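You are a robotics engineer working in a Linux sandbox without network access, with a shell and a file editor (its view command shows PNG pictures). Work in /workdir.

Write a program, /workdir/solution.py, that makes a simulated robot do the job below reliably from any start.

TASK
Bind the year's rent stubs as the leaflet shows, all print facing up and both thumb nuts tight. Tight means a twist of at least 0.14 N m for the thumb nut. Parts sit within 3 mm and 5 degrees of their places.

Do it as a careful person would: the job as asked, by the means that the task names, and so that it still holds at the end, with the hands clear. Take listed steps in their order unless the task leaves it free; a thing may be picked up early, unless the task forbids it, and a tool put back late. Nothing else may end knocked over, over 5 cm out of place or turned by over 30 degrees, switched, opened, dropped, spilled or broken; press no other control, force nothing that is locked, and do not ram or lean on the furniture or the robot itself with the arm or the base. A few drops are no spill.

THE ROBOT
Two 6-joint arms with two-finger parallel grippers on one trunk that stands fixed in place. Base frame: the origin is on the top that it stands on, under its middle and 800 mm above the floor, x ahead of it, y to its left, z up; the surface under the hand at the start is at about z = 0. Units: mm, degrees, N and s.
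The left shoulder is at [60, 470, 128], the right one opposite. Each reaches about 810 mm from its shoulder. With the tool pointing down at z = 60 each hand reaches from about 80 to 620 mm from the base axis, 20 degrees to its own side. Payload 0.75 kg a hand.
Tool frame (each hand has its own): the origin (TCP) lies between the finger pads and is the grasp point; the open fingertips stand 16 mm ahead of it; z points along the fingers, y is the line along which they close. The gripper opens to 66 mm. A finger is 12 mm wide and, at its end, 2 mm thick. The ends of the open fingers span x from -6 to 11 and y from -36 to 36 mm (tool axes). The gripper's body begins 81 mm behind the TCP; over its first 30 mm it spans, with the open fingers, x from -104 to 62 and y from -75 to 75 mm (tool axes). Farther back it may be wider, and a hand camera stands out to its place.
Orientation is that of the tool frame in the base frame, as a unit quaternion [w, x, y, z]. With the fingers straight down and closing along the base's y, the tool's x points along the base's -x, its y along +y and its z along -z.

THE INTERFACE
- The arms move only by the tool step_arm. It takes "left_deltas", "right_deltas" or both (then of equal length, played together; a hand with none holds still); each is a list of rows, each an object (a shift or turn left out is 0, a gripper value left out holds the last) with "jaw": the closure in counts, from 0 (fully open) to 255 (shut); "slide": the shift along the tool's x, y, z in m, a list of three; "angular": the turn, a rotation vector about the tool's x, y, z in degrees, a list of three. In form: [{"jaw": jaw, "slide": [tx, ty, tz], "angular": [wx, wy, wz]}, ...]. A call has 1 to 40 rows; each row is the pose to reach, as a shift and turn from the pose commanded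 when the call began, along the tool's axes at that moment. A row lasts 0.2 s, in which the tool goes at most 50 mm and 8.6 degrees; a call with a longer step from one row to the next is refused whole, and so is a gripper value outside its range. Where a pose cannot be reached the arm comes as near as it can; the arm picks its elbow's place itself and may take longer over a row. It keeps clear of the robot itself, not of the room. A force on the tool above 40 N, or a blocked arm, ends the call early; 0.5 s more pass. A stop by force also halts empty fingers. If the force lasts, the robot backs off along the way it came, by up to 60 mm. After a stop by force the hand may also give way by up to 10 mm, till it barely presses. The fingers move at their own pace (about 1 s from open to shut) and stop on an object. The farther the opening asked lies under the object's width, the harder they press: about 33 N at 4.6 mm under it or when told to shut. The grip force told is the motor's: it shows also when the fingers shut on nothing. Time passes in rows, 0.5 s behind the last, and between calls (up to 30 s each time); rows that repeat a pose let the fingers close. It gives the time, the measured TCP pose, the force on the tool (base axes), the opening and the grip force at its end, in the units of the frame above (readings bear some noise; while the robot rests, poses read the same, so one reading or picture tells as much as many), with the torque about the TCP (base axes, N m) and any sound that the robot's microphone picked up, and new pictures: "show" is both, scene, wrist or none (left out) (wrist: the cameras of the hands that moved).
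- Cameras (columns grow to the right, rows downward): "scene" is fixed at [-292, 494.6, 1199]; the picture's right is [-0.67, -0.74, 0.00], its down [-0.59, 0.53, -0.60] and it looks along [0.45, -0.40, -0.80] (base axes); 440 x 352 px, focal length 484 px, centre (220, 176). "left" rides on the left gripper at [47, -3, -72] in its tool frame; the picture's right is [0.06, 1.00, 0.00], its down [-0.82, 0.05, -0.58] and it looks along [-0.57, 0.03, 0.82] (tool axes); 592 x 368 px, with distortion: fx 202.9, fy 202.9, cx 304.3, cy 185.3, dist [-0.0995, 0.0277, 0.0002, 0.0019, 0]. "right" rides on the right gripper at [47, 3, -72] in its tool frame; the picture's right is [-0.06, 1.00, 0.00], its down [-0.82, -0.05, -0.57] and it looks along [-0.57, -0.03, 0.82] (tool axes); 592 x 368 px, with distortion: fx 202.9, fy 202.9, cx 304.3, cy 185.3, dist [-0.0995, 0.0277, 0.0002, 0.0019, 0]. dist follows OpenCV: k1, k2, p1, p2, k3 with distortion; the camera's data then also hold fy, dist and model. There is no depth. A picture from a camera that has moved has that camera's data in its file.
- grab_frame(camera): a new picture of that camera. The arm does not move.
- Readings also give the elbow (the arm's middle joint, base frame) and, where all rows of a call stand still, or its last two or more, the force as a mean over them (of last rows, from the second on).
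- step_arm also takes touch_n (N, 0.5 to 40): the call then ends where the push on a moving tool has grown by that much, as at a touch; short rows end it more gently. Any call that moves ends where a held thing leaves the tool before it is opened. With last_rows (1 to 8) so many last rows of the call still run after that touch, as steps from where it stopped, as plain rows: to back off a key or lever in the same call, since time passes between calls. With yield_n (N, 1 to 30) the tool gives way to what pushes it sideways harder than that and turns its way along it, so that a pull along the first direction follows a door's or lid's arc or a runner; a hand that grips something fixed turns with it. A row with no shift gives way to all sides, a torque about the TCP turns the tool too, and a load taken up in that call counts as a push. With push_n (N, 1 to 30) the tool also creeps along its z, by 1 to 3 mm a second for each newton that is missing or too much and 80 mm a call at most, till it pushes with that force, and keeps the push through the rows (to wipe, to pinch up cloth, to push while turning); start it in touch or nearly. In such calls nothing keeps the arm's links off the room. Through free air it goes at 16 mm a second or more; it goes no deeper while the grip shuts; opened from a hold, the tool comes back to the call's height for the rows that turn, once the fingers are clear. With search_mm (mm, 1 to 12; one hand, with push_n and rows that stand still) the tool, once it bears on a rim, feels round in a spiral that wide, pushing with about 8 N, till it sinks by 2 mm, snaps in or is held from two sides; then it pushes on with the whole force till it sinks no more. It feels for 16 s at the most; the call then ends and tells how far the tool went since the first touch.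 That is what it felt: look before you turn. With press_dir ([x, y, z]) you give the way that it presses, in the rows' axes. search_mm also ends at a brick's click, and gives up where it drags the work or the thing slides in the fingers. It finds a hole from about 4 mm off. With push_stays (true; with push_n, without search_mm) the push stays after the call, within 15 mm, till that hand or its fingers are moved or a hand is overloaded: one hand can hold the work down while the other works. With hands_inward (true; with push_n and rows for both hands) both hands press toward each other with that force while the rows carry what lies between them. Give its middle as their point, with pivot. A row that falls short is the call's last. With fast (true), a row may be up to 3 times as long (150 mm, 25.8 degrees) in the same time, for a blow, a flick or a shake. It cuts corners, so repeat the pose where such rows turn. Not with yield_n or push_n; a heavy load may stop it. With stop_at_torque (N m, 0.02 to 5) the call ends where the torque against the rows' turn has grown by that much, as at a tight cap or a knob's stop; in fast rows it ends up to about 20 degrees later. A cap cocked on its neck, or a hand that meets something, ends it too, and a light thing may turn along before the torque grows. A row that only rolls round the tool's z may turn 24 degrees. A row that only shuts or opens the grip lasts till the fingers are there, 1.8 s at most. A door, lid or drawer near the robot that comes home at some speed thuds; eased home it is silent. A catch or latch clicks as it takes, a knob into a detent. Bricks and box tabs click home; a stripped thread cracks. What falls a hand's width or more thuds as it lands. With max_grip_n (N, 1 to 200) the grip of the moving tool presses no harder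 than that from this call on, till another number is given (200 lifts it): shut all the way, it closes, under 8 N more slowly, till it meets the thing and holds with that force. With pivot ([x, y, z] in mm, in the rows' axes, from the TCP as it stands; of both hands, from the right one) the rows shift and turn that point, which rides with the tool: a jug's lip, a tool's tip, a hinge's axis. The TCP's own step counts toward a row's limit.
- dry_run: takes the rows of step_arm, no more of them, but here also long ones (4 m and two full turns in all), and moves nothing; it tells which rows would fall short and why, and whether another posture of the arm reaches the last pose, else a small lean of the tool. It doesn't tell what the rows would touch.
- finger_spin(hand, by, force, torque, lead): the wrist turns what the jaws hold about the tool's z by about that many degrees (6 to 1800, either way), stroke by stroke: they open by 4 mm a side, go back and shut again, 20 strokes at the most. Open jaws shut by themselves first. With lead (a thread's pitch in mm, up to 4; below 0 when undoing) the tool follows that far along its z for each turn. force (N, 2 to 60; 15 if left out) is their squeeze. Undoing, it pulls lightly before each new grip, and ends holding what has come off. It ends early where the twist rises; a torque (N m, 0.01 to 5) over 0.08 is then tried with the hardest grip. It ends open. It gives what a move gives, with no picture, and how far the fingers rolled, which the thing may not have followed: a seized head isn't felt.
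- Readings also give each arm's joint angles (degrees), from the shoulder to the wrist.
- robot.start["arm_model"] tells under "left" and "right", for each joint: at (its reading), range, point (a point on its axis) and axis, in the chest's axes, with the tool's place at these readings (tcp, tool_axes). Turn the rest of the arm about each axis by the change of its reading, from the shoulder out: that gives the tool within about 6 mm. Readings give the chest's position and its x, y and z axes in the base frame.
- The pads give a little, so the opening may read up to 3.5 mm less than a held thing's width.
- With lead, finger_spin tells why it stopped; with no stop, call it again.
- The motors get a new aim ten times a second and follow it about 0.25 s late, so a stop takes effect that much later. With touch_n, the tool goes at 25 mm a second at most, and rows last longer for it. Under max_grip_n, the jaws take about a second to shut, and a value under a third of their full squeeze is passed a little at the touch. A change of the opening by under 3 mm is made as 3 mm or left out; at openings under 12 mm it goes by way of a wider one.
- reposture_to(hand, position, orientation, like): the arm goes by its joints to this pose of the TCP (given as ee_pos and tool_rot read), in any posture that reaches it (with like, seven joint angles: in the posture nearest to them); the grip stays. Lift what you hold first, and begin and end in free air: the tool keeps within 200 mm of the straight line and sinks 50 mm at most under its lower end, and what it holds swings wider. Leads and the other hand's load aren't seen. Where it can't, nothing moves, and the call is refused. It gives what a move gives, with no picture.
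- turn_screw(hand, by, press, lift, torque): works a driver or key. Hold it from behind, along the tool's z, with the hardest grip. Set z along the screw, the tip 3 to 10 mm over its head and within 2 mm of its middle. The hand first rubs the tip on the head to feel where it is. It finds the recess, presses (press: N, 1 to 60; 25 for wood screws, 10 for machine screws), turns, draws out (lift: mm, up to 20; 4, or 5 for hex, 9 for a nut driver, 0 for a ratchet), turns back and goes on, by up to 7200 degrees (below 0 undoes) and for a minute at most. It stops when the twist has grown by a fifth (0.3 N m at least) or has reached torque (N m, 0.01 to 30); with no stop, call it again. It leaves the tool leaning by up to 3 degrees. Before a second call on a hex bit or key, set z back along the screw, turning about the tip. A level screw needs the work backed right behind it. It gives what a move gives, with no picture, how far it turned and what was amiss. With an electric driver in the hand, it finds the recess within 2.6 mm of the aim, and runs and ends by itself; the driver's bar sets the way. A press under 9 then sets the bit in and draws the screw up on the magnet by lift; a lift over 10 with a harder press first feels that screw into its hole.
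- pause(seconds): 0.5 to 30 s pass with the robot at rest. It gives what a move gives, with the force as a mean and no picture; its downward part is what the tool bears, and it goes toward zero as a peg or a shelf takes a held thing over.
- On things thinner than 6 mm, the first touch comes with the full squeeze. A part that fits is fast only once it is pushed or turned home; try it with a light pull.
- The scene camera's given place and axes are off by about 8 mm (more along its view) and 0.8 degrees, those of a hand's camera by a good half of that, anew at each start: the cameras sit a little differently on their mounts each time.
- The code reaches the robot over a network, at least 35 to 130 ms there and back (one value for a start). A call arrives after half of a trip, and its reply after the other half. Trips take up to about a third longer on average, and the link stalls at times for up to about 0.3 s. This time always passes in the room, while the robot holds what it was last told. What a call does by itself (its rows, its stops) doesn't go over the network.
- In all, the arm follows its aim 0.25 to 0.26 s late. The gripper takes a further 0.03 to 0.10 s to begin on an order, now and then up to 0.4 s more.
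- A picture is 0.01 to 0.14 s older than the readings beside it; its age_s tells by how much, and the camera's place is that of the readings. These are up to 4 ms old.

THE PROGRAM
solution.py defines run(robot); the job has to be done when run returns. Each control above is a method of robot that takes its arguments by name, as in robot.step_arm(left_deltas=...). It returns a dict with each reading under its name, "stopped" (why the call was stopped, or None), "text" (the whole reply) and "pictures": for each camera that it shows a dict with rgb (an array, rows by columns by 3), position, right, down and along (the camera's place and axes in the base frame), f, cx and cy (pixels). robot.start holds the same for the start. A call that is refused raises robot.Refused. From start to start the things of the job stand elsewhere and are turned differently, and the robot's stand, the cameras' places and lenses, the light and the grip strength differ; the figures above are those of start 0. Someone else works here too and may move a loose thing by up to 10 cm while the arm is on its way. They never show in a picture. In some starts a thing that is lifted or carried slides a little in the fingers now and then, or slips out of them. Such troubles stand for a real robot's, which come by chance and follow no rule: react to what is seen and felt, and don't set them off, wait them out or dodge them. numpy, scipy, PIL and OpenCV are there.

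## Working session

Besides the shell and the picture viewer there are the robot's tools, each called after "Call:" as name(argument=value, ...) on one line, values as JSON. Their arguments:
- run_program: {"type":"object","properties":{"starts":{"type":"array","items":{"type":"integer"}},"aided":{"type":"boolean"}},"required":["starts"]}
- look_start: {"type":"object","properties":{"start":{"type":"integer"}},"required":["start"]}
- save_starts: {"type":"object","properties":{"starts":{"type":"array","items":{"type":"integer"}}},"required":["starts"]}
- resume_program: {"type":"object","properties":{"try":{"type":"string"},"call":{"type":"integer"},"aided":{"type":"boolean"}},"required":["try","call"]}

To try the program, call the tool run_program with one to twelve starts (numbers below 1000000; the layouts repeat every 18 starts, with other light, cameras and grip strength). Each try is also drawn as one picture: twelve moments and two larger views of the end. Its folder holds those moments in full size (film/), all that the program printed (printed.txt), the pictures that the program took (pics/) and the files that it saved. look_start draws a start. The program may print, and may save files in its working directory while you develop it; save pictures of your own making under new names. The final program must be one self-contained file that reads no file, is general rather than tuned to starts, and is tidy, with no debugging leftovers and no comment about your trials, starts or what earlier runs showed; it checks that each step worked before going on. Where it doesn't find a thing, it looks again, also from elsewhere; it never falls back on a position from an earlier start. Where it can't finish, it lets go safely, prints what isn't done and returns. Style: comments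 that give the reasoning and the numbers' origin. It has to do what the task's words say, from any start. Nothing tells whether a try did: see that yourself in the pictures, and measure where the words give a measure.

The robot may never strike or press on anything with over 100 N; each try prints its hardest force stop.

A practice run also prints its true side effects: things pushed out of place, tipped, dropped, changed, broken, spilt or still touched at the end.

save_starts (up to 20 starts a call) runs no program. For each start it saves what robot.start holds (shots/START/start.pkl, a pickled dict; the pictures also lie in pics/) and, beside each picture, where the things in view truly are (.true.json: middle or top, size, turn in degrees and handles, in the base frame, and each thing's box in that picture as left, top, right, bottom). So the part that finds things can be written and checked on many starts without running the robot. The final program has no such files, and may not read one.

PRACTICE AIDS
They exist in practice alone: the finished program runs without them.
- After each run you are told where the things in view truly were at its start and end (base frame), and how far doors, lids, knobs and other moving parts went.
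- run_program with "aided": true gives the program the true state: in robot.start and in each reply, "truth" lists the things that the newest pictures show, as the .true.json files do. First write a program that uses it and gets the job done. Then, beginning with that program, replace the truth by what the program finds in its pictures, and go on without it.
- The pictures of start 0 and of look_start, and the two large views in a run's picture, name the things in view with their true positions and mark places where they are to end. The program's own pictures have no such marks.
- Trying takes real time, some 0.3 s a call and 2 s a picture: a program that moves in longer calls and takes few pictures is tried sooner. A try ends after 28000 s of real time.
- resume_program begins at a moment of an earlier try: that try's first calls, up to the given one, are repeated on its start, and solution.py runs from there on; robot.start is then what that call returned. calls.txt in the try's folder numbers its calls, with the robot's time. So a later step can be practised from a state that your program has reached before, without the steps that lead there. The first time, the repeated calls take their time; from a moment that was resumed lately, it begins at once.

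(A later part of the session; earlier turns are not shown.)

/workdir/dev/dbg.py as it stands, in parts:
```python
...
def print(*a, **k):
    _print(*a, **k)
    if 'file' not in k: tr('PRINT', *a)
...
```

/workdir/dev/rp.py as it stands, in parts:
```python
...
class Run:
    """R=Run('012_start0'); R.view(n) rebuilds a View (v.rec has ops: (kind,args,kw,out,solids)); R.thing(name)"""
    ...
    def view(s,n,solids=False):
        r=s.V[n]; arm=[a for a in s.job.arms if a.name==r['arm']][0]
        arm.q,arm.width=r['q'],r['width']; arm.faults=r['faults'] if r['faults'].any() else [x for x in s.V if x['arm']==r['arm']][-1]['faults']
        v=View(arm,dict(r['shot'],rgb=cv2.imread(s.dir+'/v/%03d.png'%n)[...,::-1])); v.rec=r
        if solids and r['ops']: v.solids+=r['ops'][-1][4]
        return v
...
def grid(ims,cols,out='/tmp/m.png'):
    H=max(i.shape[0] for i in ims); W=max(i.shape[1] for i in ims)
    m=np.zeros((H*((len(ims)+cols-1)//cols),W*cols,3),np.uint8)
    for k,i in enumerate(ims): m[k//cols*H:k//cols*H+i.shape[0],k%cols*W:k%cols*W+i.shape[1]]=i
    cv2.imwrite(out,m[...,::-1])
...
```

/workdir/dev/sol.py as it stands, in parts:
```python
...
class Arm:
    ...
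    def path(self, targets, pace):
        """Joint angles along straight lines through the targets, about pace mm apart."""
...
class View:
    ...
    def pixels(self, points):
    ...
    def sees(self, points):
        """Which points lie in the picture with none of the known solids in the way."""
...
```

```bash
cd /workdir && cat dev/dbg.py dev/x1.py dev/res.py dev/resume.py dev/rp.py dev/ed.py; ls; ls runs 2>/dev/null | tail -5
```

```text
# ======================= development only =======================
import pickle, time, traceback, sys, os, glob
np.set_printoptions(precision=2, suppress=True, linewidth=200)
cv2.setNumThreads(1)
LOG = []; VIEWS = []; STATES = {}; NOW = [0.0]; JOB = []
TR = open('trace.txt', 'w')
def tr(*a): print('%4d %6.1f' % (len(LOG) - 1, NOW[0]), *a, file=TR, flush=True)
def p6(T): return np.r_[T[:3, 3], turn_of(T)]
def _pack(rep):
    rep = dict(rep)
    rep['pictures'] = {k: dict(v, rgb=None) for k, v in (rep.get('pictures') or {}).items()}
    return rep
class Spy:
    def __init__(s, robot):
        NOW[0] = robot.start['time_s']; s.r = robot; s.start = robot.start; s.Refused = robot.Refused; LOG.append(('start', {}, _pack(robot.start)))
    def __getattr__(s, name):
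        def f(**kw):
            rep = getattr(s.r, name)(**kw); LOG.append((name, kw, _pack(rep))); NOW[0] = rep.get('time_s', NOW[0])
            if name != 'grab_frame':
                extra = [l for l in rep['text'].split('\n') if l.strip() and not l.startswith(('left_', 'right_', 'chest', 'time')) and 'allow a turn' not in l and 'stops so far' not in l]
                if extra or rep['stopped']: tr('TEXT', name, rep['stopped'], ' | '.join(extra))
            return rep
        return f
def _wrap(cls, name, after, before=None):
    old = getattr(cls, name)
    def new(self, *a, **k):
        if before: before(self, *a, **k)
        out = old(self, *a, **k); after(out, self, *a, **k); return out
    setattr(cls, name, new)
def _view(out, v, arm, shot):
    v.rec = dict(n=len(VIEWS), call=len(LOG) - 1, arm=arm.name, q=v.q, width=v.width, faults=arm.faults.copy(), ops=[], by=sys._getframe(3).f_code.co_name + '<' + sys._getframe(4).f_code.co_name,
                 held=arm.held and arm.held.name, grip=None if arm.grip is None else arm.grip.copy(), stack=len(JOB[0].stack), back=JOB[0].back.pose,
                 shot=dict(shot, rgb=None))
    os.makedirs('v', exist_ok=True); cv2.imwrite('v/%03d.png' % len(VIEWS), v.rgb[..., ::-1]); VIEWS.append(v.rec)
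_wrap(View, '__init__', _view)
def _op(kind):
    def f(out, v, *a, **k):
        args = [x.name if isinstance(x, Thing) else x for x in a]
        v.rec['ops'].append((kind, args, k, out, v.solids[2:]))
        if sys._getframe(2).f_code.co_name == 'sight' or kind == 'fit' and len(v.rec['ops']) == 2 and v.rec['ops'][0][0] == 'fit' and norm(gap(v.rec['ops'][0][3][0], out[0])) < .5: return
        if kind == 'search': tr('v%d search' % v.rec['n'], args[0], p6(out[0])[[0, 1, 5]], 'match %.2f' % out[1])
        elif kind == 'fit': tr('v%d fit' % v.rec['n'], args[0], 'z %.1f' % out[0][2, 3], 'd', p6(inv(a[1]) @ out[0]), 'share %.2f' % out[1])
        else: tr('v%d' % v.rec['n'], kind, 'd', p6(inv([x for x in a if isinstance(x, np.ndarray)][0]) @ out[0]), np.round(out[1], 2))
    return f
_wrap(View, 'clutter', lambda out, v, t, a: tr('   clutter', a, out))
for _n in ('search', 'fit', 'posts', 'bores'):
    if hasattr(View, _n): _wrap(View, _n, _op(_n))
def _move(out, arm, *t, **k):
    tr('   move', arm.name[0], t[-1][:3, 3].round(0), 'err', gap(t[-1], arm.tool), 'F', LOG[-1][2].get(arm.name + '_force'), 'w', arm.width, '' if out else 'STOPPED')
    LOG[-1][2]['dbg'] = dict(arm=arm.name, want=arm.joints_for(t[-1], arm.q), q=arm.q, aim=arm.aim, lead=arm.lead.copy())
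_wrap(Arm, 'move', _move)
_wrap(Arm, 'shut', lambda out, arm, f: tr('   shut', arm.width))
def _stage(name):
    def before(job, *a, **k):
        tr('==', name, [getattr(x, 'name', x) for x in a if not isinstance(x, np.ndarray)])
        if name in ('add', 'bring_back', 'fasten'):
            robots = [arm.robot for arm in job.arms]
            STATES[NOW[0]] = (name, len(LOG) - 1, pickle.dumps(([{k: v for k, v in arm.__dict__.items() if k not in ('robot', 'held')} for arm in job.arms],
                [t.pose for t in [job.back] + job.parts], len(job.stack), {k: v for k, v in job.__dict__.items() if k not in ('arms', 'back', 'parts', 'stack') and not callable(v)})))
    _wrap(Job, name, lambda *a, **k: None, before)
for _n in ('survey', 'bring_back', 'add', 'take', 'draw_out', 'thread', 'find', 'fasten', 'screw'):
    if hasattr(Job, _n): _stage(_n)
_wrap(Job, '__init__', lambda out, job, r: None, lambda job, r: JOB.append(job))
_print = print
def print(*a, **k):
    _print(*a, **k)
    if 'file' not in k: tr('PRINT', *a)
def _restore(job, robot):
    """on resume: finds the earlier run by its robot time and loads the job's state"""
    t = robot.start['time_s']
    for key, (name, call, blob, start) in RESUME.items():
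        if abs(key[0] - t) < 3 and np.allclose(key[1], robot.start['left_ee_pos'] + robot.start['right_ee_pos'], atol=3): break
    else: raise SystemError('no state for %s' % t)
    arms, poses, n, rest = pickle.loads(blob)
    for arm, d in zip(job.arms, arms): arm.__dict__.update(d); arm.read(robot.start)
    for th, p in zip([job.back] + job.parts, poses): th.pose = p
    job.stack = ([job.back] + job.parts)[:n]; job.__dict__.update(rest)
    job.survey = lambda: None
    if name != 'bring_back': job.bring_back = lambda: None
    add = job.add; job.add = lambda part: part in job.stack or add(part)
_run = run
def run(robot):
    spy = Spy(robot)
    if robot.start['time_s'] > 1:
        spy.start = min(RESUME.items(), key=lambda kv: abs(kv[0][0] - robot.start['time_s']))[1][3]; LOG[0] = ('start', {}, spy.start)
        _wrap(Job, '__init__', lambda out, job, r: _restore(job, robot))
    try:
        _run(spy)
    finally:
        pickle.dump((LOG, VIEWS, STATES), open('log.pkl', 'wb')); print('cpu %.0f' % time.process_time())
_work = Job.work
def work(self):
    _work(self); self.fasten()
def fasten(self):
    arm = self.arms[0]
    for x, y, z in ((0, 15, 100), (0, -25, 100), (0, -65, 100), (80, 15, 100), (80, -45, 100)):
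        arm.travel(self.back.pose @ level(x, y, z, 0) @ DOWN); arm.look()
    self.park(arm)
    arm.step([{"slide": [0.01, 0.01, -0.01], "angular": [2, 2, 5]}])
    for k in range(2):
        arm.aim = arm.aim_for(arm.q, 0); T = arm.chain(arm.aim)[0]
        rep = arm.call('reposture_to', hand=arm.name, position=list(T[:3, 3]), orientation=list(np.roll(Rotation.from_matrix(T[:3, :3]).as_quat(), 1)))
        tr('repost', gap(T, arm.chain(arm.q)[0]))
        for y in (200, 300, 250): arm.move(level(250, y, 150, -90) @ DOWN)
    nut = Thing("thumb nut", BRASS, (22, 22, 14), 22.0, 1)
    self.take(arm, nut)
    arm.travel(self.back.pose @ level(0, 15, 100, 0) @ DOWN); self.regard(arm)
    self.screw()
Job.work = work; Job.fasten = fasten; _stage('fasten'); Job.screw = lambda s: 0
# res.py RUN[:stagecount] ... -> dev/resume.py with the states; prints the call numbers
import sys,pickle,base64,zlib; sys.path.insert(0,'/workdir/dev')
out={}
for a in sys.argv[1:]:
    run,k=a.split(':'); L,V,S=pickle.load(open(f'/workdir/runs/{run}/log.pkl','rb'))
    t,(name,call,blob)=list(S.items())[int(k)]; rep=L[call][2]
    out[(t,tuple(rep['left_ee_pos']+rep['right_ee_pos']))]=(name,call,blob,L[0][2]); print(run,name,'call',call,'t',t)
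open('/workdir/dev/resume.py','w').write('import base64,zlib\nRESUME=pickle.loads(zlib.decompress(base64.b64decode(%r)))\n'%base64.b64encode(zlib.compress(pickle.dumps(out))))
import base64,zlib
RESUME=pickle.loads(zlib.decompress(base64.b64decode(b'eJzVWndcFMm2HmBAsgnFgIKuKCCMQwZTtRKGINEABoQBGmaIwwSCEdgFFWdFcVwVDIsRTKw5ITV6MSyKIGBgRSUpgu4FRXRNeDsiJpZ7ve/33us/6KqT6quv6vSp6SaZucHChEFcS2UcJGFPGH4ZcZDIVZuxK5uDCOlG2BxCh6lqCXuOXNhgiV+YqpyQiGXpMiOpEjc0VObeNn2XLoORzNywWZcMbxQgM1qKqZkx3GhUJmVGoWFi7Cbih6IydwUpU4iKsP7gGEm0IIkVGBIrRFnRkigxnysUcpNkUs1AIRoSGyMSCyUhYtl6mVSZsJRJ+8SEkibrZe6MNJmDQrBshcxXZuSu4K6SJuOpSZVDxUkCFHdRDLOTrVpJapWkCpNlnp6ebh+wi/jjjuEPXuXAvr1TMEV9oxuSeaHDaEGZPXJqZNoTn0QOeT+1DejjN9Z8su/vhsgwN6lKFD+aLxbJeKo8DRwGT6sLhLtiuow3aJVDEEFDLSqn7gjJyzyyn+xD9RnkHQlDvmqP0PaBX+hJIAJ+fOw3gCiRQNaebR44TlXTE5njOKnseuBSauBZyNflQcjY7S/G3fNEkR1+xVzxODFCrLpDAhIWo+/97HocIn8QEBpkTgH8axGyvLzuyUOuBJm7+NilSBc/0r5yCXI4d2TcMWcJ4sHoLLp93Y+0d4kngTO5iWjPsBmfXeU1+LK1wrjqnITr25rBjxMW6yCmDYDWf0vuYKnaru9VD+sf2KdUJzwG4+Y9V9j0tgI2Hlg8atn2ZrDAzOHBrPENQDLecJxHMAJTPAtKD5muBYyf/1EzoUQGB465quX2vhUQsNXwfRsojo2N+gp2pjuTxJ5sWXi581pnK2wIKLy79loymKVpfmavfA30s7Pe7MWWIOOgs8VU02QgVGU+0+psBZtsli7eck0GTqXc+qfExR+JTG2d9MPgTFDK3TEVHpABxaqcP4Lft0JiQv4C5HNuPr3aSKxYzsV8jeKPME1qN+5ZcvQgqL8q3JMwogVW75v4KiCsHl7JVdIYs4ODqFsqMCyftwJ17/1tc9r2granx/s4bMwFBsKpf3EKNOQsyYbRKS2+cFdOHnIhph46M1MlUUYt4KnDrxOsr/rIewVTJYyLJf7XgA5MI2BuEvmrec0N+Ad0SNIYz7x2C2i4rYuJUHkOzxj5JQrnHgMZdZcj97U+AidC1H88WtMPKZgqiMpT3QeM5vV1uLZ+D6wMbi9b3ZAFj/v5ffCrSQZuynDrG/M2+LTkQ54nVwnJc/Ycsoh3HzI8Quu1IwfLpy/SvWty5U9gsuT+qaV5SkinToGVYc1D6LF64qppVmXg3MGK0pkVhyHNMjf0K+AV3VWoB8GsNNABmq/CR5UDVFNm5UEFzdkDR518Bk21w4vWbDgHnVfa8xNsq2DZFvmg+w2VsMylUind6xK4tG21PvfiM2D3wzCuy5zL8M8i4xytoCNAUR579Tz/MtyZqMt2flRBLzY3JPJr+URyyGaMnbbP+MM1yHgYsQVVgTDZabvl7Pw6kJgSz5syeiVgOHpuRt9cgAyW74rRfS6Rc1MWYTsI7SkquZDwszv4fKFpPQk1XMgX9Lgv7xydUv0aS3XunFi3oGoHMPNUgJWqTQjgvdrqNGR7O2RObnCpLncAz4ZOjsQeCeDwzaYF70STIcOi85Hd63qQpDdVc4NNCIy7tevV+AWT4clTP6i9weIlp9cJmWP1e5c+CnE9THx4xabNR/ZxkJsvo72f5NjIS5qO9J2fthCR7y7Pdi0rgsYJNm0OOrOQvN8ZtzIyOXKSzgR+qJiH1V3vJKLIYrWTH93DII7jH9/4JYGD+Bou590Os5XXe/084cTGhcjIx6Wl8UVy6DbVQOvKh5mIhkt1ieFVchAJVnR5ilJlIT+cJ5bxmESt4yl/exCiyqe7InFT1G/vbDNCiP5gHyQbh7g5H9Qt0jnEGTWX7M91JZ7evGH/24WPN6qn0jHToKT4VbsHkmqoPcI8aCnpiVW8r8uDkPH3hhpbjeMiDk1xd26FJciJuaYkIWMOV0Ucni1ATJt2qidti6QQLUaGonkz26zFSLnZc1Un5WBKvgQx3J6NzNYTI20XuEo1U4Plpdew64WERGz0HxQ7kOgQ0dyn/jHsrM+OqBvZ2JVY35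I3P09cL6ppAEN2v5r2YO1jcLPpxOg1EcUA3T3jhhyzj1Gw2/12RCO4MGusWauNG5BtqpuoK82E/9QXrJ6mnwVjV2gdK8IKDYF4Qk85OvxQ7i0GllN74teO3xIXD1f1F8wf1/wzVCs4KflTWYw0vB2Wyg+WwGpZnWcOVuKGBy2P/lMvC1ZqpY5EJMFyq3zjs/uGrQGNhYMUglSz4ED9Z6w72MgEZ8zelTieTU8I2WNtIp/sLoAZ1cYzFuu1QF6CzoC00Ho45GCdSdBeDqJ4sKPv7LZWMG7rbON7evtgxv2huvL6XJi8cuWobW8UkOqi9yrt6W7wyYT1w6yi62Hti6CKNOMWULWZuSf3Xu+qG2/Kt8ua9IyvZtPgdrgk5farv7LLwYSWWKfOUw/An16skoHxmkg/v61RzZWN0DF6Az+1uD8Cfq2/0nAtA6iavB0xsS4fmKpobbyNyEHFrojEPjcPgouJKbc6PdqAODPb7OFCJXlMiJ2v8vAa0KJfOcBzzyAk941yXRT/JSy2Fd/3GqAlXyeftIXhfRXuVck59DrrBmwoc+QoeR8ncTv2VNEchOnKVQk34YHzY3ckpO6EJxYe3dw0qQn6la/j5sYchf/UCbyhOrYCvtCLiueUV8HaSSBAM/QS4Fu+6sj3awP7j4ZeNDu8Hk5n6tnO2LYXlE0BKrozjsLKuJof9z6Xkwjceyg7WwufcV3KISNFdEdDchwwfpPf0S7YAZL/LEwfws6DjHe2P6dyigDjaEH5S7+L5G72/U/L2Bd3Mt7cnvZegJWj1QwsfxtPBrvm7JkOpzr+pL6/JAMkK+V9mG9UBDkOHs01x+2h2tljFgiWRXcZxcsPFKyGjPJdfUd2XIFbXHZYDLyeAX7PPTYi6MBqEFfTt0GKHShV1y6GQaWjepcdQd+e8QRBzqVRIS6I+FdHfZ+htvJ3KjF7j4sXIvn+184Y6mvKZ5mWX9/tMws5wsx64rScLC288K7KxeN9O3RzjtbxMSNdECAYEnH0tK38HyPh5XjJQiR35yD38cM05fcThL6VM2ch1ZwqDb1Cqmqh2M/FnvgUl7Czf2PugJEvfDqevmntet4d93EqDPDiI5Qc0naUOjl5wDkdT+27XX3a78MH8vlK9ob0js8e8O1iG9kajnIFD3WbF3Zicdt1gibvHeoN+hU67x90NwG5OHT5IkwO+9YFfbhq5AqmaUToK0d4wvAkDcuocyLEM/LAXT+BJ6y+VG62b7A3vMxeMQiPAxUGvUzwtvpufK6KS9of7z8Ltw8MXswobwXz7J3mlLCtQc2YvQuGr4pHRCz7IZgcHjjOMX+K2Vmc3z2vcYkT8JoJhCZPxHKdzO2y6hRn8JIfpFsayYbZ55IFOH+Lpq0obn824bvxPT1ZMrdW9yfwdv8D1mYsru1B9iFx62yYPuHuD97LRUjt9JMHszD+ajvD5fcG/QSS8zeuKnIKh780j/VWwc4Q6WM1ElqMw2G/yHHc/qFzwBqEl9eBxTEZrfQg57rld+MLySxuQgRn4S/++4aXYfyVKnkM0PrDHphsMh4a7CVEjqD3Ll3C+DOa5SyYgdllTdRb768WDlhn8wqXng6Xz9CLj1dHwoH24fidN67pwuhbyatfYfh+uctTlkabfze+mLK7Hq87UkBohqVNARb3/PRTpbw7tnCS0/0U0/xE5L33tNcHMf4Mx9yNYL9MAastXrsyTvsC62XBfQyEYYgf87rA8pIvsFgwaYUq2xYc3/Z0Kb7/Xs03eApVvn//nY4JqDAMPAsbCxZZq99oBbpvLYyjkJapmbf7x9wTJiAdu1+Zqt1ohSVND0+NweziZ3seTZ7tDZsuKbCHP+LJb0SPnvjE1hsa/xAyNM9KHz5dZ9SB4+t7cWBxkTb7u/HljXat/3VMCujMfp92Aov7dtJanzS7fnBdx0+zz4eLkECnk16YHB5KNV21C7Prk2uyeumJKWD8mAdw224RUnY5+Elz0RQwydNnOlekDX6YePUynh9TtXKyMu5///7zMzjVkss/CzeNbBn6CNt/cRklZUnr/iqKmByrrBIQh3g6jWRgcpgRfbUdt1v07ozZakcruFYLjH49Ryxvuv6ipNTbCsZmb7Geuamx6GKx2SMcn8OPHTerXn5//gYxLB6AC2fhrfXRXkfKWkHkryfan79wBG/2HbqyxzcCUa2rPI7JYUdc88YpmJ3DsBwXu8cToHPNuwTtX8LkHhX3fEfkjoXKpQvrzh1xgtw891Qc37CQ2VuLKix6hc8TdVfHXzliv31EqFD21YqiQiOWa8zYUGz7IAWU/r7Z8LcPrXSFYHjoGAe8mC+QU3JA29F6dZOMm4db0+XfQkLckrl0fEjHoS3Cbh900lWNpeND2o7W68zS2R9SsPwbM6bPJguRr6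/I38+PGN8lCvmu+dUG/Q/Pj8H4T+f3X1m/HuaXbeR75vGraOS/MT9U2ieeG8IVo6H4bnVPdLdy11gh411Jl+FtDnhN/AbPxkTX02URAxUYDF4V1hiEN/6gJbW05BEteUpLnpOB3JWwCH+ly1CJWMaS4SnSRySOFQiwYT2lTDGaKJb5H1RkMMT8aDRQNNGAzWKr4+/rA1E0UBCLCeZbWtqx7E0N7G1Z5qYGFjbmLJsA0gJ/ExoojBVjNmaYG9vOFPdmW5kamLPYRNvcnDINixWGoKSdBa4xx//QcYhQwjgJZcAmLLAAeJsOQLw9mWhgY82yp5z4MeGokA6MRSTFEbH8GLEBNyY8CsWxW1vi41lYs+yomFY2+FyIpjnbjmVramBtwbKlBkGjgmMTMC9zG3vcytLCHPeztLVgsQPUiZcq3VixYLMsMYzmVra4kYW1DcuKNvqcGFtyLmxLihmiY09b09xQrJB68y5tN3IwpRVFC3mzpK2600P5fcEPKf+cIHN8VHMLljU1to0dy6qLIDYutmbjBFHTpxmytMFnbWZpa4kzZYVRiVEUwkNFYgOMH76YHxtDzZ4OZtHNBH//j6nnf2SDWvQAU2KWRJfeRJSMjoMJAmRSFXK/yjh0Skk1uu1aPKM4iIRFfcXyd6YagrlETqFSrU82MGEOk4M9Kp7lv+MAAd1oI0NzQPqK8YqarmdQabfdTDr9TmYpB5ymG+SHMktUqv3p5ibtZYvqOId0FnfB5sCfSAkd+/PXhP2/2O2yrsEoZfclJWfuRoFB7PEXKtdKPw6HcETkh7yPkvmmpA3iRrPTLRvIeOhkykSsRzUSyGccKtXsnhektZhJGsmDkygYAhViATBOPk0QkpMlB1TNxzYncSBvvbgwYtmbj8TD1JiNP3s9mIRKNbrlCuHVRfhHJikJKu37WeqQDrso6mnGOXDbKZ8naSNPdUX/nPsBX6ZSN/IHfJlQ5PxdpRRJxhSyj1z7DP0MNDLXgGq40uxrdEs1MiCX8pInLKQ2clIyRb/2pzlH2Cczvhg3iEHZd0tA3JYgpottE5v6J3oOZl1+KKGmpV12n6i7xuhq0HYoKlUV8EPEEiE2FnE2E4WgMSjRVO0C/N/9DKyEnRes/93PwEMIuIiQfPXbvIzc2oVZ5MdK+m26Fc+WOI7Ydx9rGuat6+L9bojoIZyYdXW5C2z6pMhLmaGxCTE9OEdf7Dyy+Hk9nF9Z2KAzog6UO95pe+HWQH2C4UbFxoT34F1bpL3FckcNUBmgAy7VVENtrwIZurKZ9FYIw7byMntysyqGJGK9SHJrYL0krBdG4sSGCScepaAo/soxe/9+UiVheLDMU0JP/dMF+zYagr5RcQjxFlczWE5+XRD3ksb761ekzas8ADAubw943gqEGWsan+tnwV7R+C7/WYVHcAtQtupvM/ncDrgP7/arB72jMaJQvH4Isx7Ubum/+9z5vXD8kA1VarwW8lXffA7CX0AkNEWiiEn3cBLDjSmCw/AebckM5Yu+NlllckQj5xPt76sST0N8uUICtgAzB70n9TYm4GKmeYLZqEDwyR5Sjo4NRaOwmifkhvK5WKNrwfaQdYkXiC0W+V8WvV0rYo1mCMkvPmP9yDWr6u1azVl66ETw8nx4viTX6UR7K5iWWn9509lfQK/WihgyrAVors9P9XHdCq5gnmv79natMLpqnJW61gr8v1mr/MH4YrnhayWRqnGF0YGkKf7NbjW+bIpcMVW9N6pPEey8jVXvsgVGHRcyu1fvRKJicQBVurDqzcJb+piXP1XMlIVYMULpp7scraV8qQbx1JbP66pIyT08ywkp0jU69bkO7SkuQkkDk3uyxVAK8LpJo0Q86TGWBpENuUt3CF+oP0X4N2p0Bn18MaLsYtLJAwmhjrtOVVXUkvonJ+Ff3bwlXOoU49cVppI84pFq+nDpV0l5R62lJ8nkJvK76uwX7HJgWzeUoHnrETPtOUzsBGmWYJ55Ufnv6uwn6r/xhvXeLoPbVNZwwGPyGc+BFW+Xrf2wcQzlve3HRsNDjzBv092LEqNGcyBCHoJJ9VqzWq3hcfHY8fX3tLZYviMHtL7P+ON0xzxsjiqiKH4oeZpYRV6oVEkcIqDO4GyKcX+avKDfSFhSNeIU2P0kAls/sFwe7x3JAcsz1BTvMyo4IHMUMR0SRtcJvbVzwbobnpM5QFbgpfWThwI5xzVUTgAaJexCKeEF4Xl2mjyfpVMrZtS287b6lLju57PBpArk0yfouaOwsyJ2YOw6n/HO/t/OLF7x5zkl7zmn5D3n1DfUXGP6TBpGsRmXQhJEqAXUfxDKI7dQ6y7qBhsR21DqYCUqacSfqPXoXxD0D4/IZjI4yiv9ZjqB7ukEH+OnVtPdHNA4Yil0WX7t30qnv/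EGDXdHlz8Mmo6lE7YPJ5XacEBxxLLXd0ffoLwbCivnpa3EvPWI3zYc4EYeokl1JrW7YZb+88Y1GcJuG5V3q1se8e6QbKjQZFG/3ZAgNWov/vF55sD4kV7xgXcOccCa4arZihJDcsQE//qh6Piqj5kDs5QLFXbGTCDVPz/KrjKdvP1rgCQSiVgmYv0LCalWxw==')))
import sys,pickle,time; sys.path.insert(0,'/workdir/dev')
import numpy as np, cv2
import sol
from sol import *
np.set_printoptions(precision=2, suppress=True, linewidth=200)
def p6(T): return np.r_[T[:3, 3], turn_of(T)]
class Run:
    """R=Run('012_start0'); R.view(n) rebuilds a View (v.rec has ops: (kind,args,kw,out,solids)); R.thing(name)"""
    def __init__(s,run):
        s.name=run; s.dir=f'/workdir/runs/{run}'; s.L,s.V,s.S=pickle.load(open(s.dir+'/log.pkl','rb')); s.start=s.L[0][2]
        s.job=Job(s)
    def thing(s,name):
        if name=='leaflet': return LeafletFoot("leaflet", GREY, (420, 8, 0), 135.0, 0)
        if 'nut' in name: return sol.thumb_nut() if hasattr(sol,'thumb_nut') else Thing("thumb nut", BRASS, (22, 22, 14), 22.0, 1)
        return [t for t in [s.job.back]+s.job.parts if t.name==name][0]
    def view(s,n,solids=False):
        r=s.V[n]; arm=[a for a in s.job.arms if a.name==r['arm']][0]
        arm.q,arm.width=r['q'],r['width']; arm.faults=r['faults'] if r['faults'].any() else [x for x in s.V if x['arm']==r['arm']][-1]['faults']
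        v=View(arm,dict(r['shot'],rgb=cv2.imread(s.dir+'/v/%03d.png'%n)[...,::-1])); v.rec=r
        if solids and r['ops']: v.solids+=r['ops'][-1][4]
        return v
def px(u,sc): return tuple(((np.array(u)+.5)*sc-.5).round().astype(int).tolist())
def overlay(view,items=None,sc=2,reach=2):
    im=cv2.resize(view.rgb,None,fx=sc,fy=sc,interpolation=cv2.INTER_CUBIC)
    for thing,frame in items:
        if thing is None:
            for u in view.pixels(carry(frame,TIPS)): cv2.drawMarker(im,px(u,sc),(0,255,0),cv2.MARKER_CROSS,5)
            continue
        pts,found,_=view.trace(thing,frame,reach)
        for u,f in zip(view.pixels(carry(frame,pts)),found):
            cv2.circle(im,px(u,sc),int(sc>1),(0,255,255),-1)
            if np.isfinite(f[0]): cv2.circle(im,px(f,sc),int(sc>1),(255,0,0),-1)
    return im
def shown(R,n,sc=1):
    v=R.view(n); it=[]
    for kind,a,k,out,_ in v.rec['ops']:
        if kind=='posts': it.append((None,out[0]))
        elif kind!='search' or len(v.rec['ops'])==1: it.append((R.thing(a[0]),out[0]))
    im=overlay(v,it,sc); cv2.putText(im,f"{R.name} v{n} {v.rec['by']}",(3,im.shape[0]-5),0,.4,(0,255,0)); return im
def grid(ims,cols,out='/tmp/m.png'):
    H=max(i.shape[0] for i in ims); W=max(i.shape[1] for i in ims)
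    m=np.zeros((H*((len(ims)+cols-1)//cols),W*cols,3),np.uint8)
    for k,i in enumerate(ims): m[k//cols*H:k//cols*H+i.shape[0],k%cols*W:k%cols*W+i.shape[1]]=i
    cv2.imwrite(out,m[...,::-1])
PAL=np.array([(150,120,80),(255,255,255),(255,130,180),(110,0,30),(255,255,0),(255,130,0),(0,200,0),(0,80,255)],np.uint8)
if __name__=='__main__':   # rp.py run cols scale n n n
    R=Run(sys.argv[1]); grid([shown(R,int(n),float(sys.argv[3])) for n in sys.argv[4:]],int(sys.argv[2]))
def tipcrops(v,G,reach,sc=6,h=22):
    ims=[]
    for t in carry(G,TIPS):
        p,c=v.tip(t,reach); u=v.pixels(t); o=np.round(u).astype(int)-h
        im=cv2.getRectSubPix(v.rgb,(2*h+1,2*h+1),tuple((o+h).astype(float))); im=cv2.resize(im,None,fx=sc,fy=sc,interpolation=cv2.INTER_CUBIC)
        cv2.drawMarker(im,px(u-o,sc),(0,255,255),cv2.MARKER_CROSS,5)
        a=np.radians(np.arange(0,360,15)); pts=np.concatenate([p+np.c_[r*np.cos(a),r*np.sin(a),0*a-d] for r,d in ((1.5,0),(2.5,1),(2.5,14))])
        cv2.polylines(im,[cv2.convexHull(np.array([px(q-o,sc) for q in v.pixels(pts)]))],True,(0,255,0),1)
        cv2.putText(im,'v%d %.2f'%(v.rec['n'],c),(2,12),0,.45,(255,255,0)); ims.append(im)
    return ims
def sub(path, old, new):
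    s=open('/workdir/'+path).read()
    assert s.count(old)==1,(s.count(old),old[:60])
    open('/workdir/'+path,'w').write(s.replace(old,new))
def between(path, a, b, new):
    """replaces from a up to (not including) b; b None = end"""
    s=open('/workdir/'+path).read()
    assert s.count(a)==1,(s.count(a),a)
    i=s.index(a); j=len(s) if b is None else s.index(b,i+1)
    open('/workdir/'+path,'w').write(s[:i]+new+s[j:])
A,B,C,D,E='src/a_head.py','src/b_things.py','src/c_arm.py','src/d_vision.py','src/e_job.py'
__pycache__
dev
mk.sh
pics
runs
shots
solution.py
src
start0
017_start0
017_start13
017_start4
017_start9
018_start0
```

```bash
cd /workdir && python dev/rp.py 018_start0 3 1 12 13 14 15 16 17 18 19 20 && tail -45 runs/018_start0/trace.txt | cut -c1-220
```

```text
  24  427.8    move l [216.  -1.  92.] err [ 1.34  0.16  0.   -0.13 -0.07  0.16] F [-2.0, 7.1, -0.8] w 13.1 
  25  428.6    move l [216.  -1.  92.] err [ 1.34 -0.64 -0.3  -0.34 -0.1   0.16] F [-1.1, 2.6, -0.2] w 13.1 
  26  429.5    move l [216.  -1.  92.] err [ 0.33 -0.54 -0.29 -0.21 -0.04  0.03] F [-1.0, 3.6, -2.3] w 13.1 
  28  431.4    move l [216.  -1.  84.] err [ 0.17 -0.04  0.79 -0.21 -0.04  0.02] F [-0.2, -1.2, 3.0] w 13.1 
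  29  431.4 v9 fit clamp bar z 76.0 d [-1.26 -0.21  0.24  0.07  0.07 -0.41] share 0.79
  29  431.4 SUNK clamp bar 2.9
  30  433.2    move l [216.  -2.  80.] err [ 0.41 -0.51  3.04 -0.47 -0.23 -0.18] F [-1.7, 7.1, 1.0] w 13.1 
  31  433.2 v10 fit clamp bar z 74.1 d [-0.33 -0.02  0.06 -0.01 -0.15 -0.05] share 0.82
  31  433.2 SUNK clamp bar 4.5
  32  434.3    move l [216.  -3.  77.] err [ 0.21 -0.19  1.09 -0.2  -0.01  0.01] F [-0.7, 3.0, 1.4] w 13.1 
  34  437.4    move l [216.  -2. 120.] err [-0.9  -0.01 -3.16  0.26  0.13 -0.19] F [0.1, -0.3, -4.4] w 65.6 
  36  441.0    move l [220. 300. 180.] err [-0.1   0.62 -0.04  0.06 -0.05 -0.22] F [3.5, -4.9, 1.7] w 65.6 
  36  441.0 == fasten []
  37  444.2    move l [217.  -2. 106.] err [-1.3  -1.53  2.42 -0.3   0.05 -0.33] F [0.7, -1.1, 2.4] w 65.6 
  39  445.8    move l [177.  -0. 106.] err [-2.4  -0.84 -0.12  0.24 -0.04 -0.44] F [0.2, -2.9, 3.0] w 65.6 
  41  447.4    move l [137.   1. 106.] err [-2.95  0.84  0.36  0.22  0.01 -0.26] F [0.2, -2.3, 2.4] w 65.6 
  43  449.5    move l [214. -82. 106.] err [ 0.62 -1.51  0.03 -0.25 -0.04 -0.14] F [1.5, -9.0, 1.4] w 65.6 
  45  451.3    move l [154. -79. 106.] err [ -1.99  -1.89 -17.19   1.32   0.16   0.03] F [2.6, -19.0, 1.0] w 65.6 
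  47  455.7    move l [220. 300. 180.] err [ 1.2  -1.57  0.36  0.32  0.07 -0.1 ] F [3.2, -4.2, 2.0] w 65.6 
  49  457.4 repost [-2.55  1.96 -3.58  0.56  0.56 -0.26]
  50  459.2    move l [250. 200. 150.] err [ 1.58 -1.02 -4.79  0.69  0.32  0.09] F [-3.5, 5.6, -1.6] w 65.6 
  51  461.1    move l [250. 300. 150.] err [ 1.7  -1.05 -0.91  0.22  0.14  0.22] F [3.4, -5.1, 0.6] w 65.6 
  52  462.5    move l [250. 250. 150.] err [ 2.06 -0.85 -4.73  0.87  0.6   0.19] F [-3.8, 6.7, -2.2] w 65.6 
  53  463.3 repost [-3.29  2.39 -4.8   0.69  0.61 -0.15]
  54  464.8    move l [250. 200. 150.] err [ 1.28 -0.91 -4.89  0.81  0.64 -0.07] F [-3.9, 5.9, -1.9] w 65.6 
  55  466.6    move l [250. 300. 150.] err [ 1.7  -0.26 -1.42  0.31  0.2  -0.04] F [4.0, -5.0, 1.8] w 65.6 
  56  468.1    move l [250. 250. 150.] err [ 2.18  0.15 -5.04  0.62  0.56  0.17] F [-3.0, 4.3, -2.7] w 65.6 
  56  468.1 == take ['left', 'thumb nut']
  56  468.1 == find ['left', 'thumb nut']
  57  472.1    move l [210. 200. 220.] err [ 2.48 -1.46 -5.72  0.92  0.51  0.08] F [0.3, 2.7, -3.5] w 65.6 
  58  472.1 v17 search thumb nut [228. 158.   0.] match 0.84
  59  476.8    move l [228. 166.  72.] err [ 1.41 -0.73 -3.16  0.37 -0.09  0.24] F [1.3, 0.1, 3.0] w 65.6 
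  60  476.8 v18 search thumb nut [228. 160.   0.] match 0.90
  60  476.8 v18 fit thumb nut z 16.5 d [ 0.54 -5.36 -5.46 -0.05  0.01  0.01] share 0.92
  62  480.4    move l [229. 155.  22.] err [ 1.78 -0.49  3.74  0.34  0.18  0.13] F [0.2, 2.1, 18.1] w 31.7 
  63  481.2    move l [229. 155.  22.] err [ 1.78 -0.49  3.65  0.31  0.05  0.11] F [-1.0, 2.3, 18.0] w 31.7 
  64  482.0    move l [229. 155.  22.] err [ 1.79 -0.6   3.64  0.2  -0.1  -0.02] F [-1.0, 2.8, 19.5] w 31.7 
  65  482.9    move l [229. 155.  22.] err [ 1.78 -0.6   3.65 -0.01 -0.24 -0.04] F [-0.6, 2.2, 21.6] w 31.7 
  66  484.5    shut 21.1
  67  485.9    move l [229. 155.  52.] err [-0.68  0.55 -5.7   0.76  0.34 -0.2 ] F [0.1, 0.1, -4.7] w 21.0 
  68  485.9 v19 fit thumb nut z 38.5 d [ 0.58 -0.4   1.32 -0.1  -1.35 -0.01] share 0.84
  69  488.8    move l [217.  -2. 106.] err [-1.85  0.04 -8.21  0.74  0.47 -0.36] F [1.0, -0.9, 2.0] w 21.0 
  70  488.8 v20 fit thumb nut z 89.6 d [-0.08  0.02 -0.38 -0.25  0.78  0.  ] share 0.56
  70  488.8 v20 fit thumb nut z 89.5 d [-0.02 -0.07 -0.5  -0.39  1.26  0.1 ] share 0.55
  70  488.8 PRINT cpu 2
```

View /tmp/m.png

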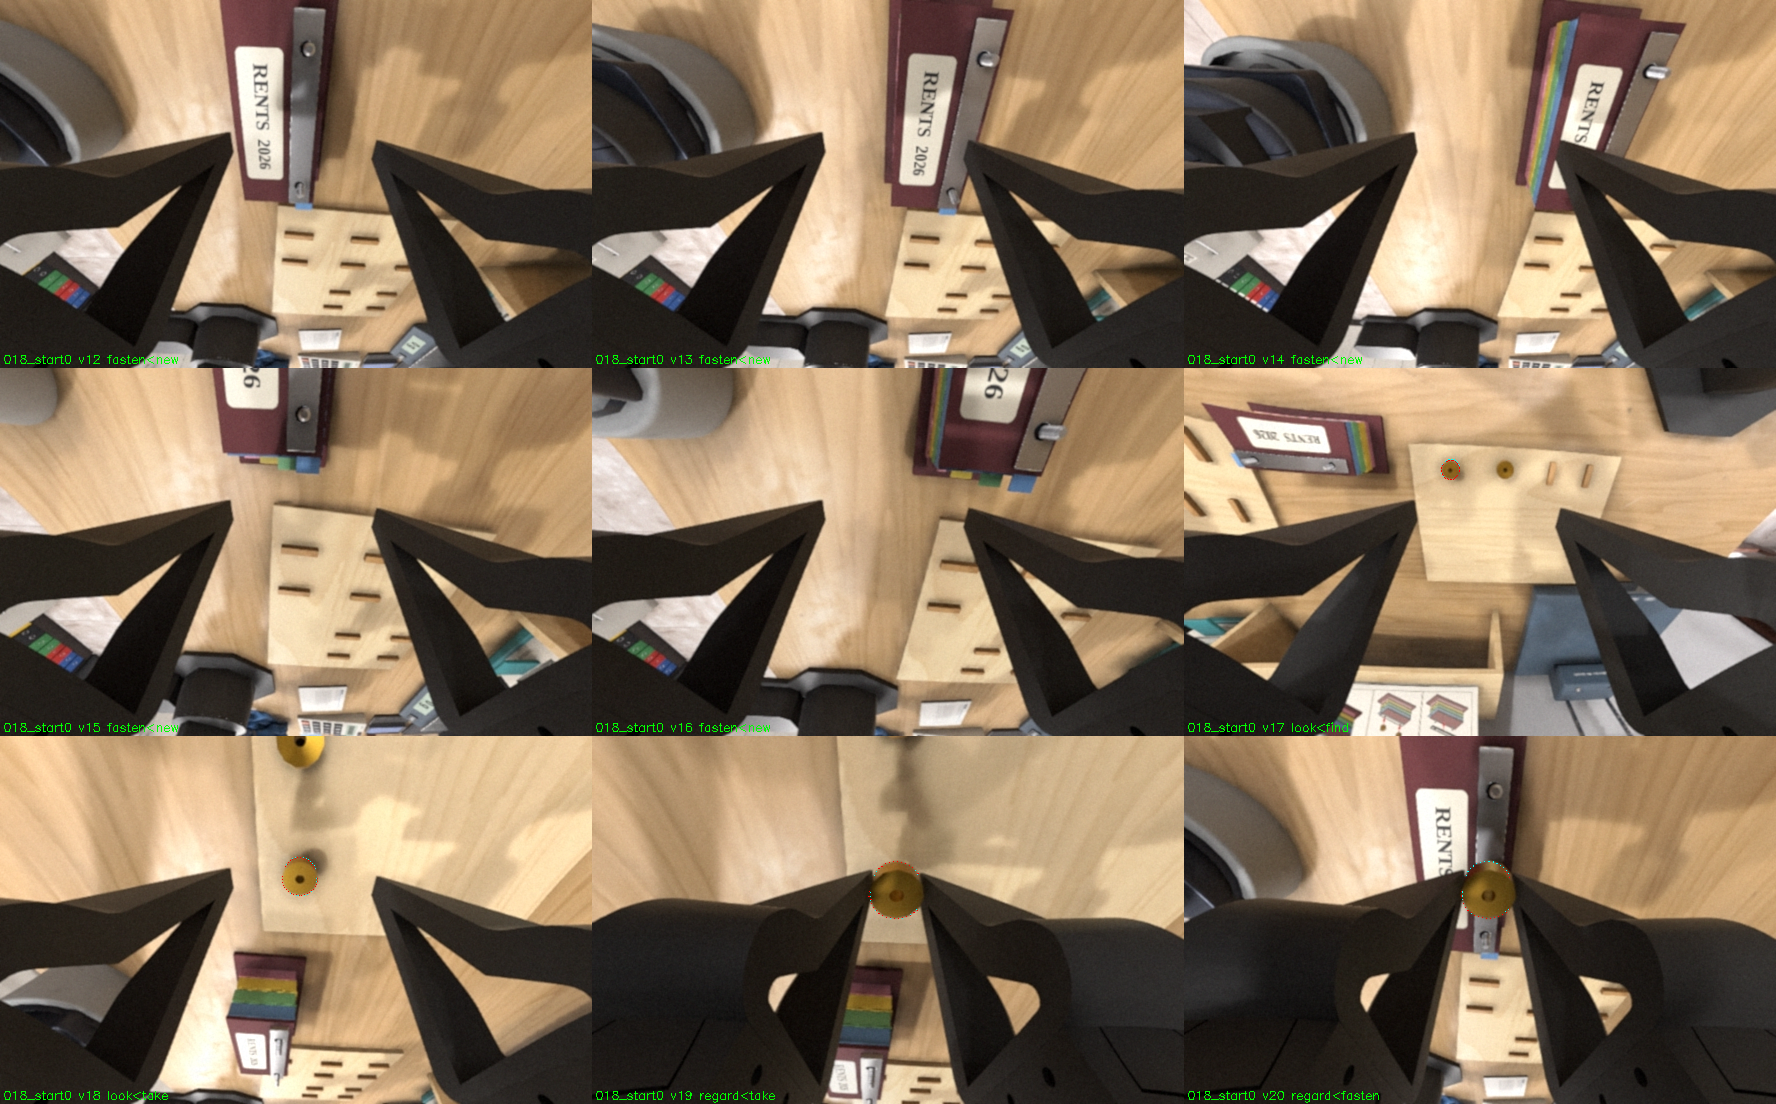

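```bash
cd /workdir && cat > /tmp/a.py <<'E'
import sys; sys.path.insert(0,'/workdir/dev')
from rp import *
R=Run('018_start0'); ims=[]
def crop(v,u,h,sc): return cv2.resize(cv2.getRectSubPix(v.rgb,(2*h,2*h),tuple(map(float,u))),None,fx=sc,fy=sc,interpolation=cv2.INTER_CUBIC)
ims.append(crop(R.view(18),(300,140),40,5)); ims.append(crop(R.view(18),(300,30),40,5)); ims.append(crop(R.view(19),(304,153),40,5)); ims.append(crop(R.view(20),(304,153),40,5))
R2=Run('017_start0')
c=[]
for n in range(len(R2.V)):
    v=R2.view(n)
    for p in ([228,160,15.],[228,215,15.]):
        p=np.array(p)
        if v.sees(p[None])[0]:
            d=v.camera[:3,3]-p; el=np.degrees(np.arcsin(d[2]/norm(d)))
            if el<45 and norm(d)<260: c.append((el,norm(d),n,p))
c.sort(key=lambda t:t[0]*t[1])
for el,d,n,p in c[:4]:
    print(el,d,n); v=R2.view(n); ims.append(crop(v,v.pixels(p),20,10))
grid(ims,4)
E
python /tmp/a.py; grep -h -i -A6 nut shots/0/*left*.true.json shots/0/pics/*left*.true.json 2>/dev/null | head -c 1200
```

```text
27.9100804447774 238.26907000091947 62
29.752422774907103 254.82541774027092 61
36.48449708306475 212.67543604115934 61
32.578720819062596 256.2359224805964 72
{"time_s": 0.0, "things": [{"name": "binder back", "centre": [264.0, -3.0, 37.0], "size": [150.0, 68.0, 75.0], "yaw": -99.0, "tilt": 0, "foot_top_z": [0.0, 75.0], "box": [162, -8, 291, 65]}, {"name": "stub block", "centre": [391.0, 313.0, 14.0], "size": [120.0, 52.0, 11.0], "yaw": -89.0, "tilt": 0, "foot_top_z": [8.0, 19.0], "box": [383, 117, 459, 156]}, {"name": "divider", "centre": [358.0, -339.0, 16.0], "size": [129.0, 52.0, 2.0], "yaw": -96.0, "tilt": 0, "foot_top_z": [15.0, 17.0], "box": [-11, 43, 49, 97]}, {"name": "stub block", "centre": [309.0, 176.0, 14.0], "size": [120.0, 52.0, 11.0], "yaw": -89.0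, "tilt": 0, "foot_top_z": [8.0, 19.0], "box": [311, 45, 403, 97]}, {"name": "divider", "centre": [290.0, -195.0, 16.0], "size": [129.0, 52.0, 2.0], "yaw": -96.0, "tilt": 0, "foot_top_z": [15.0, 17.0], "box": [-23, -23, 135, 57]}, {"name": "stub block", "centre": [392.0, 177.0, 14.0], "size": [120.0, 52.0, 11.0], "yaw": -89.0, "tilt": 0, "foot_top_z": [8.0, 19.0], "box": [304, 106, 385, 147]}, {"name": "divider", "centre": [373.0, -204.0, 16.0], "size": [129.0, 52.0, 2.0], "yaw": -96.0, "tilt": 0, "foot_top_z": [15.0, 17.0], "box": [41, 59, 146, 118]}, {"name": "stub block", "cen
```

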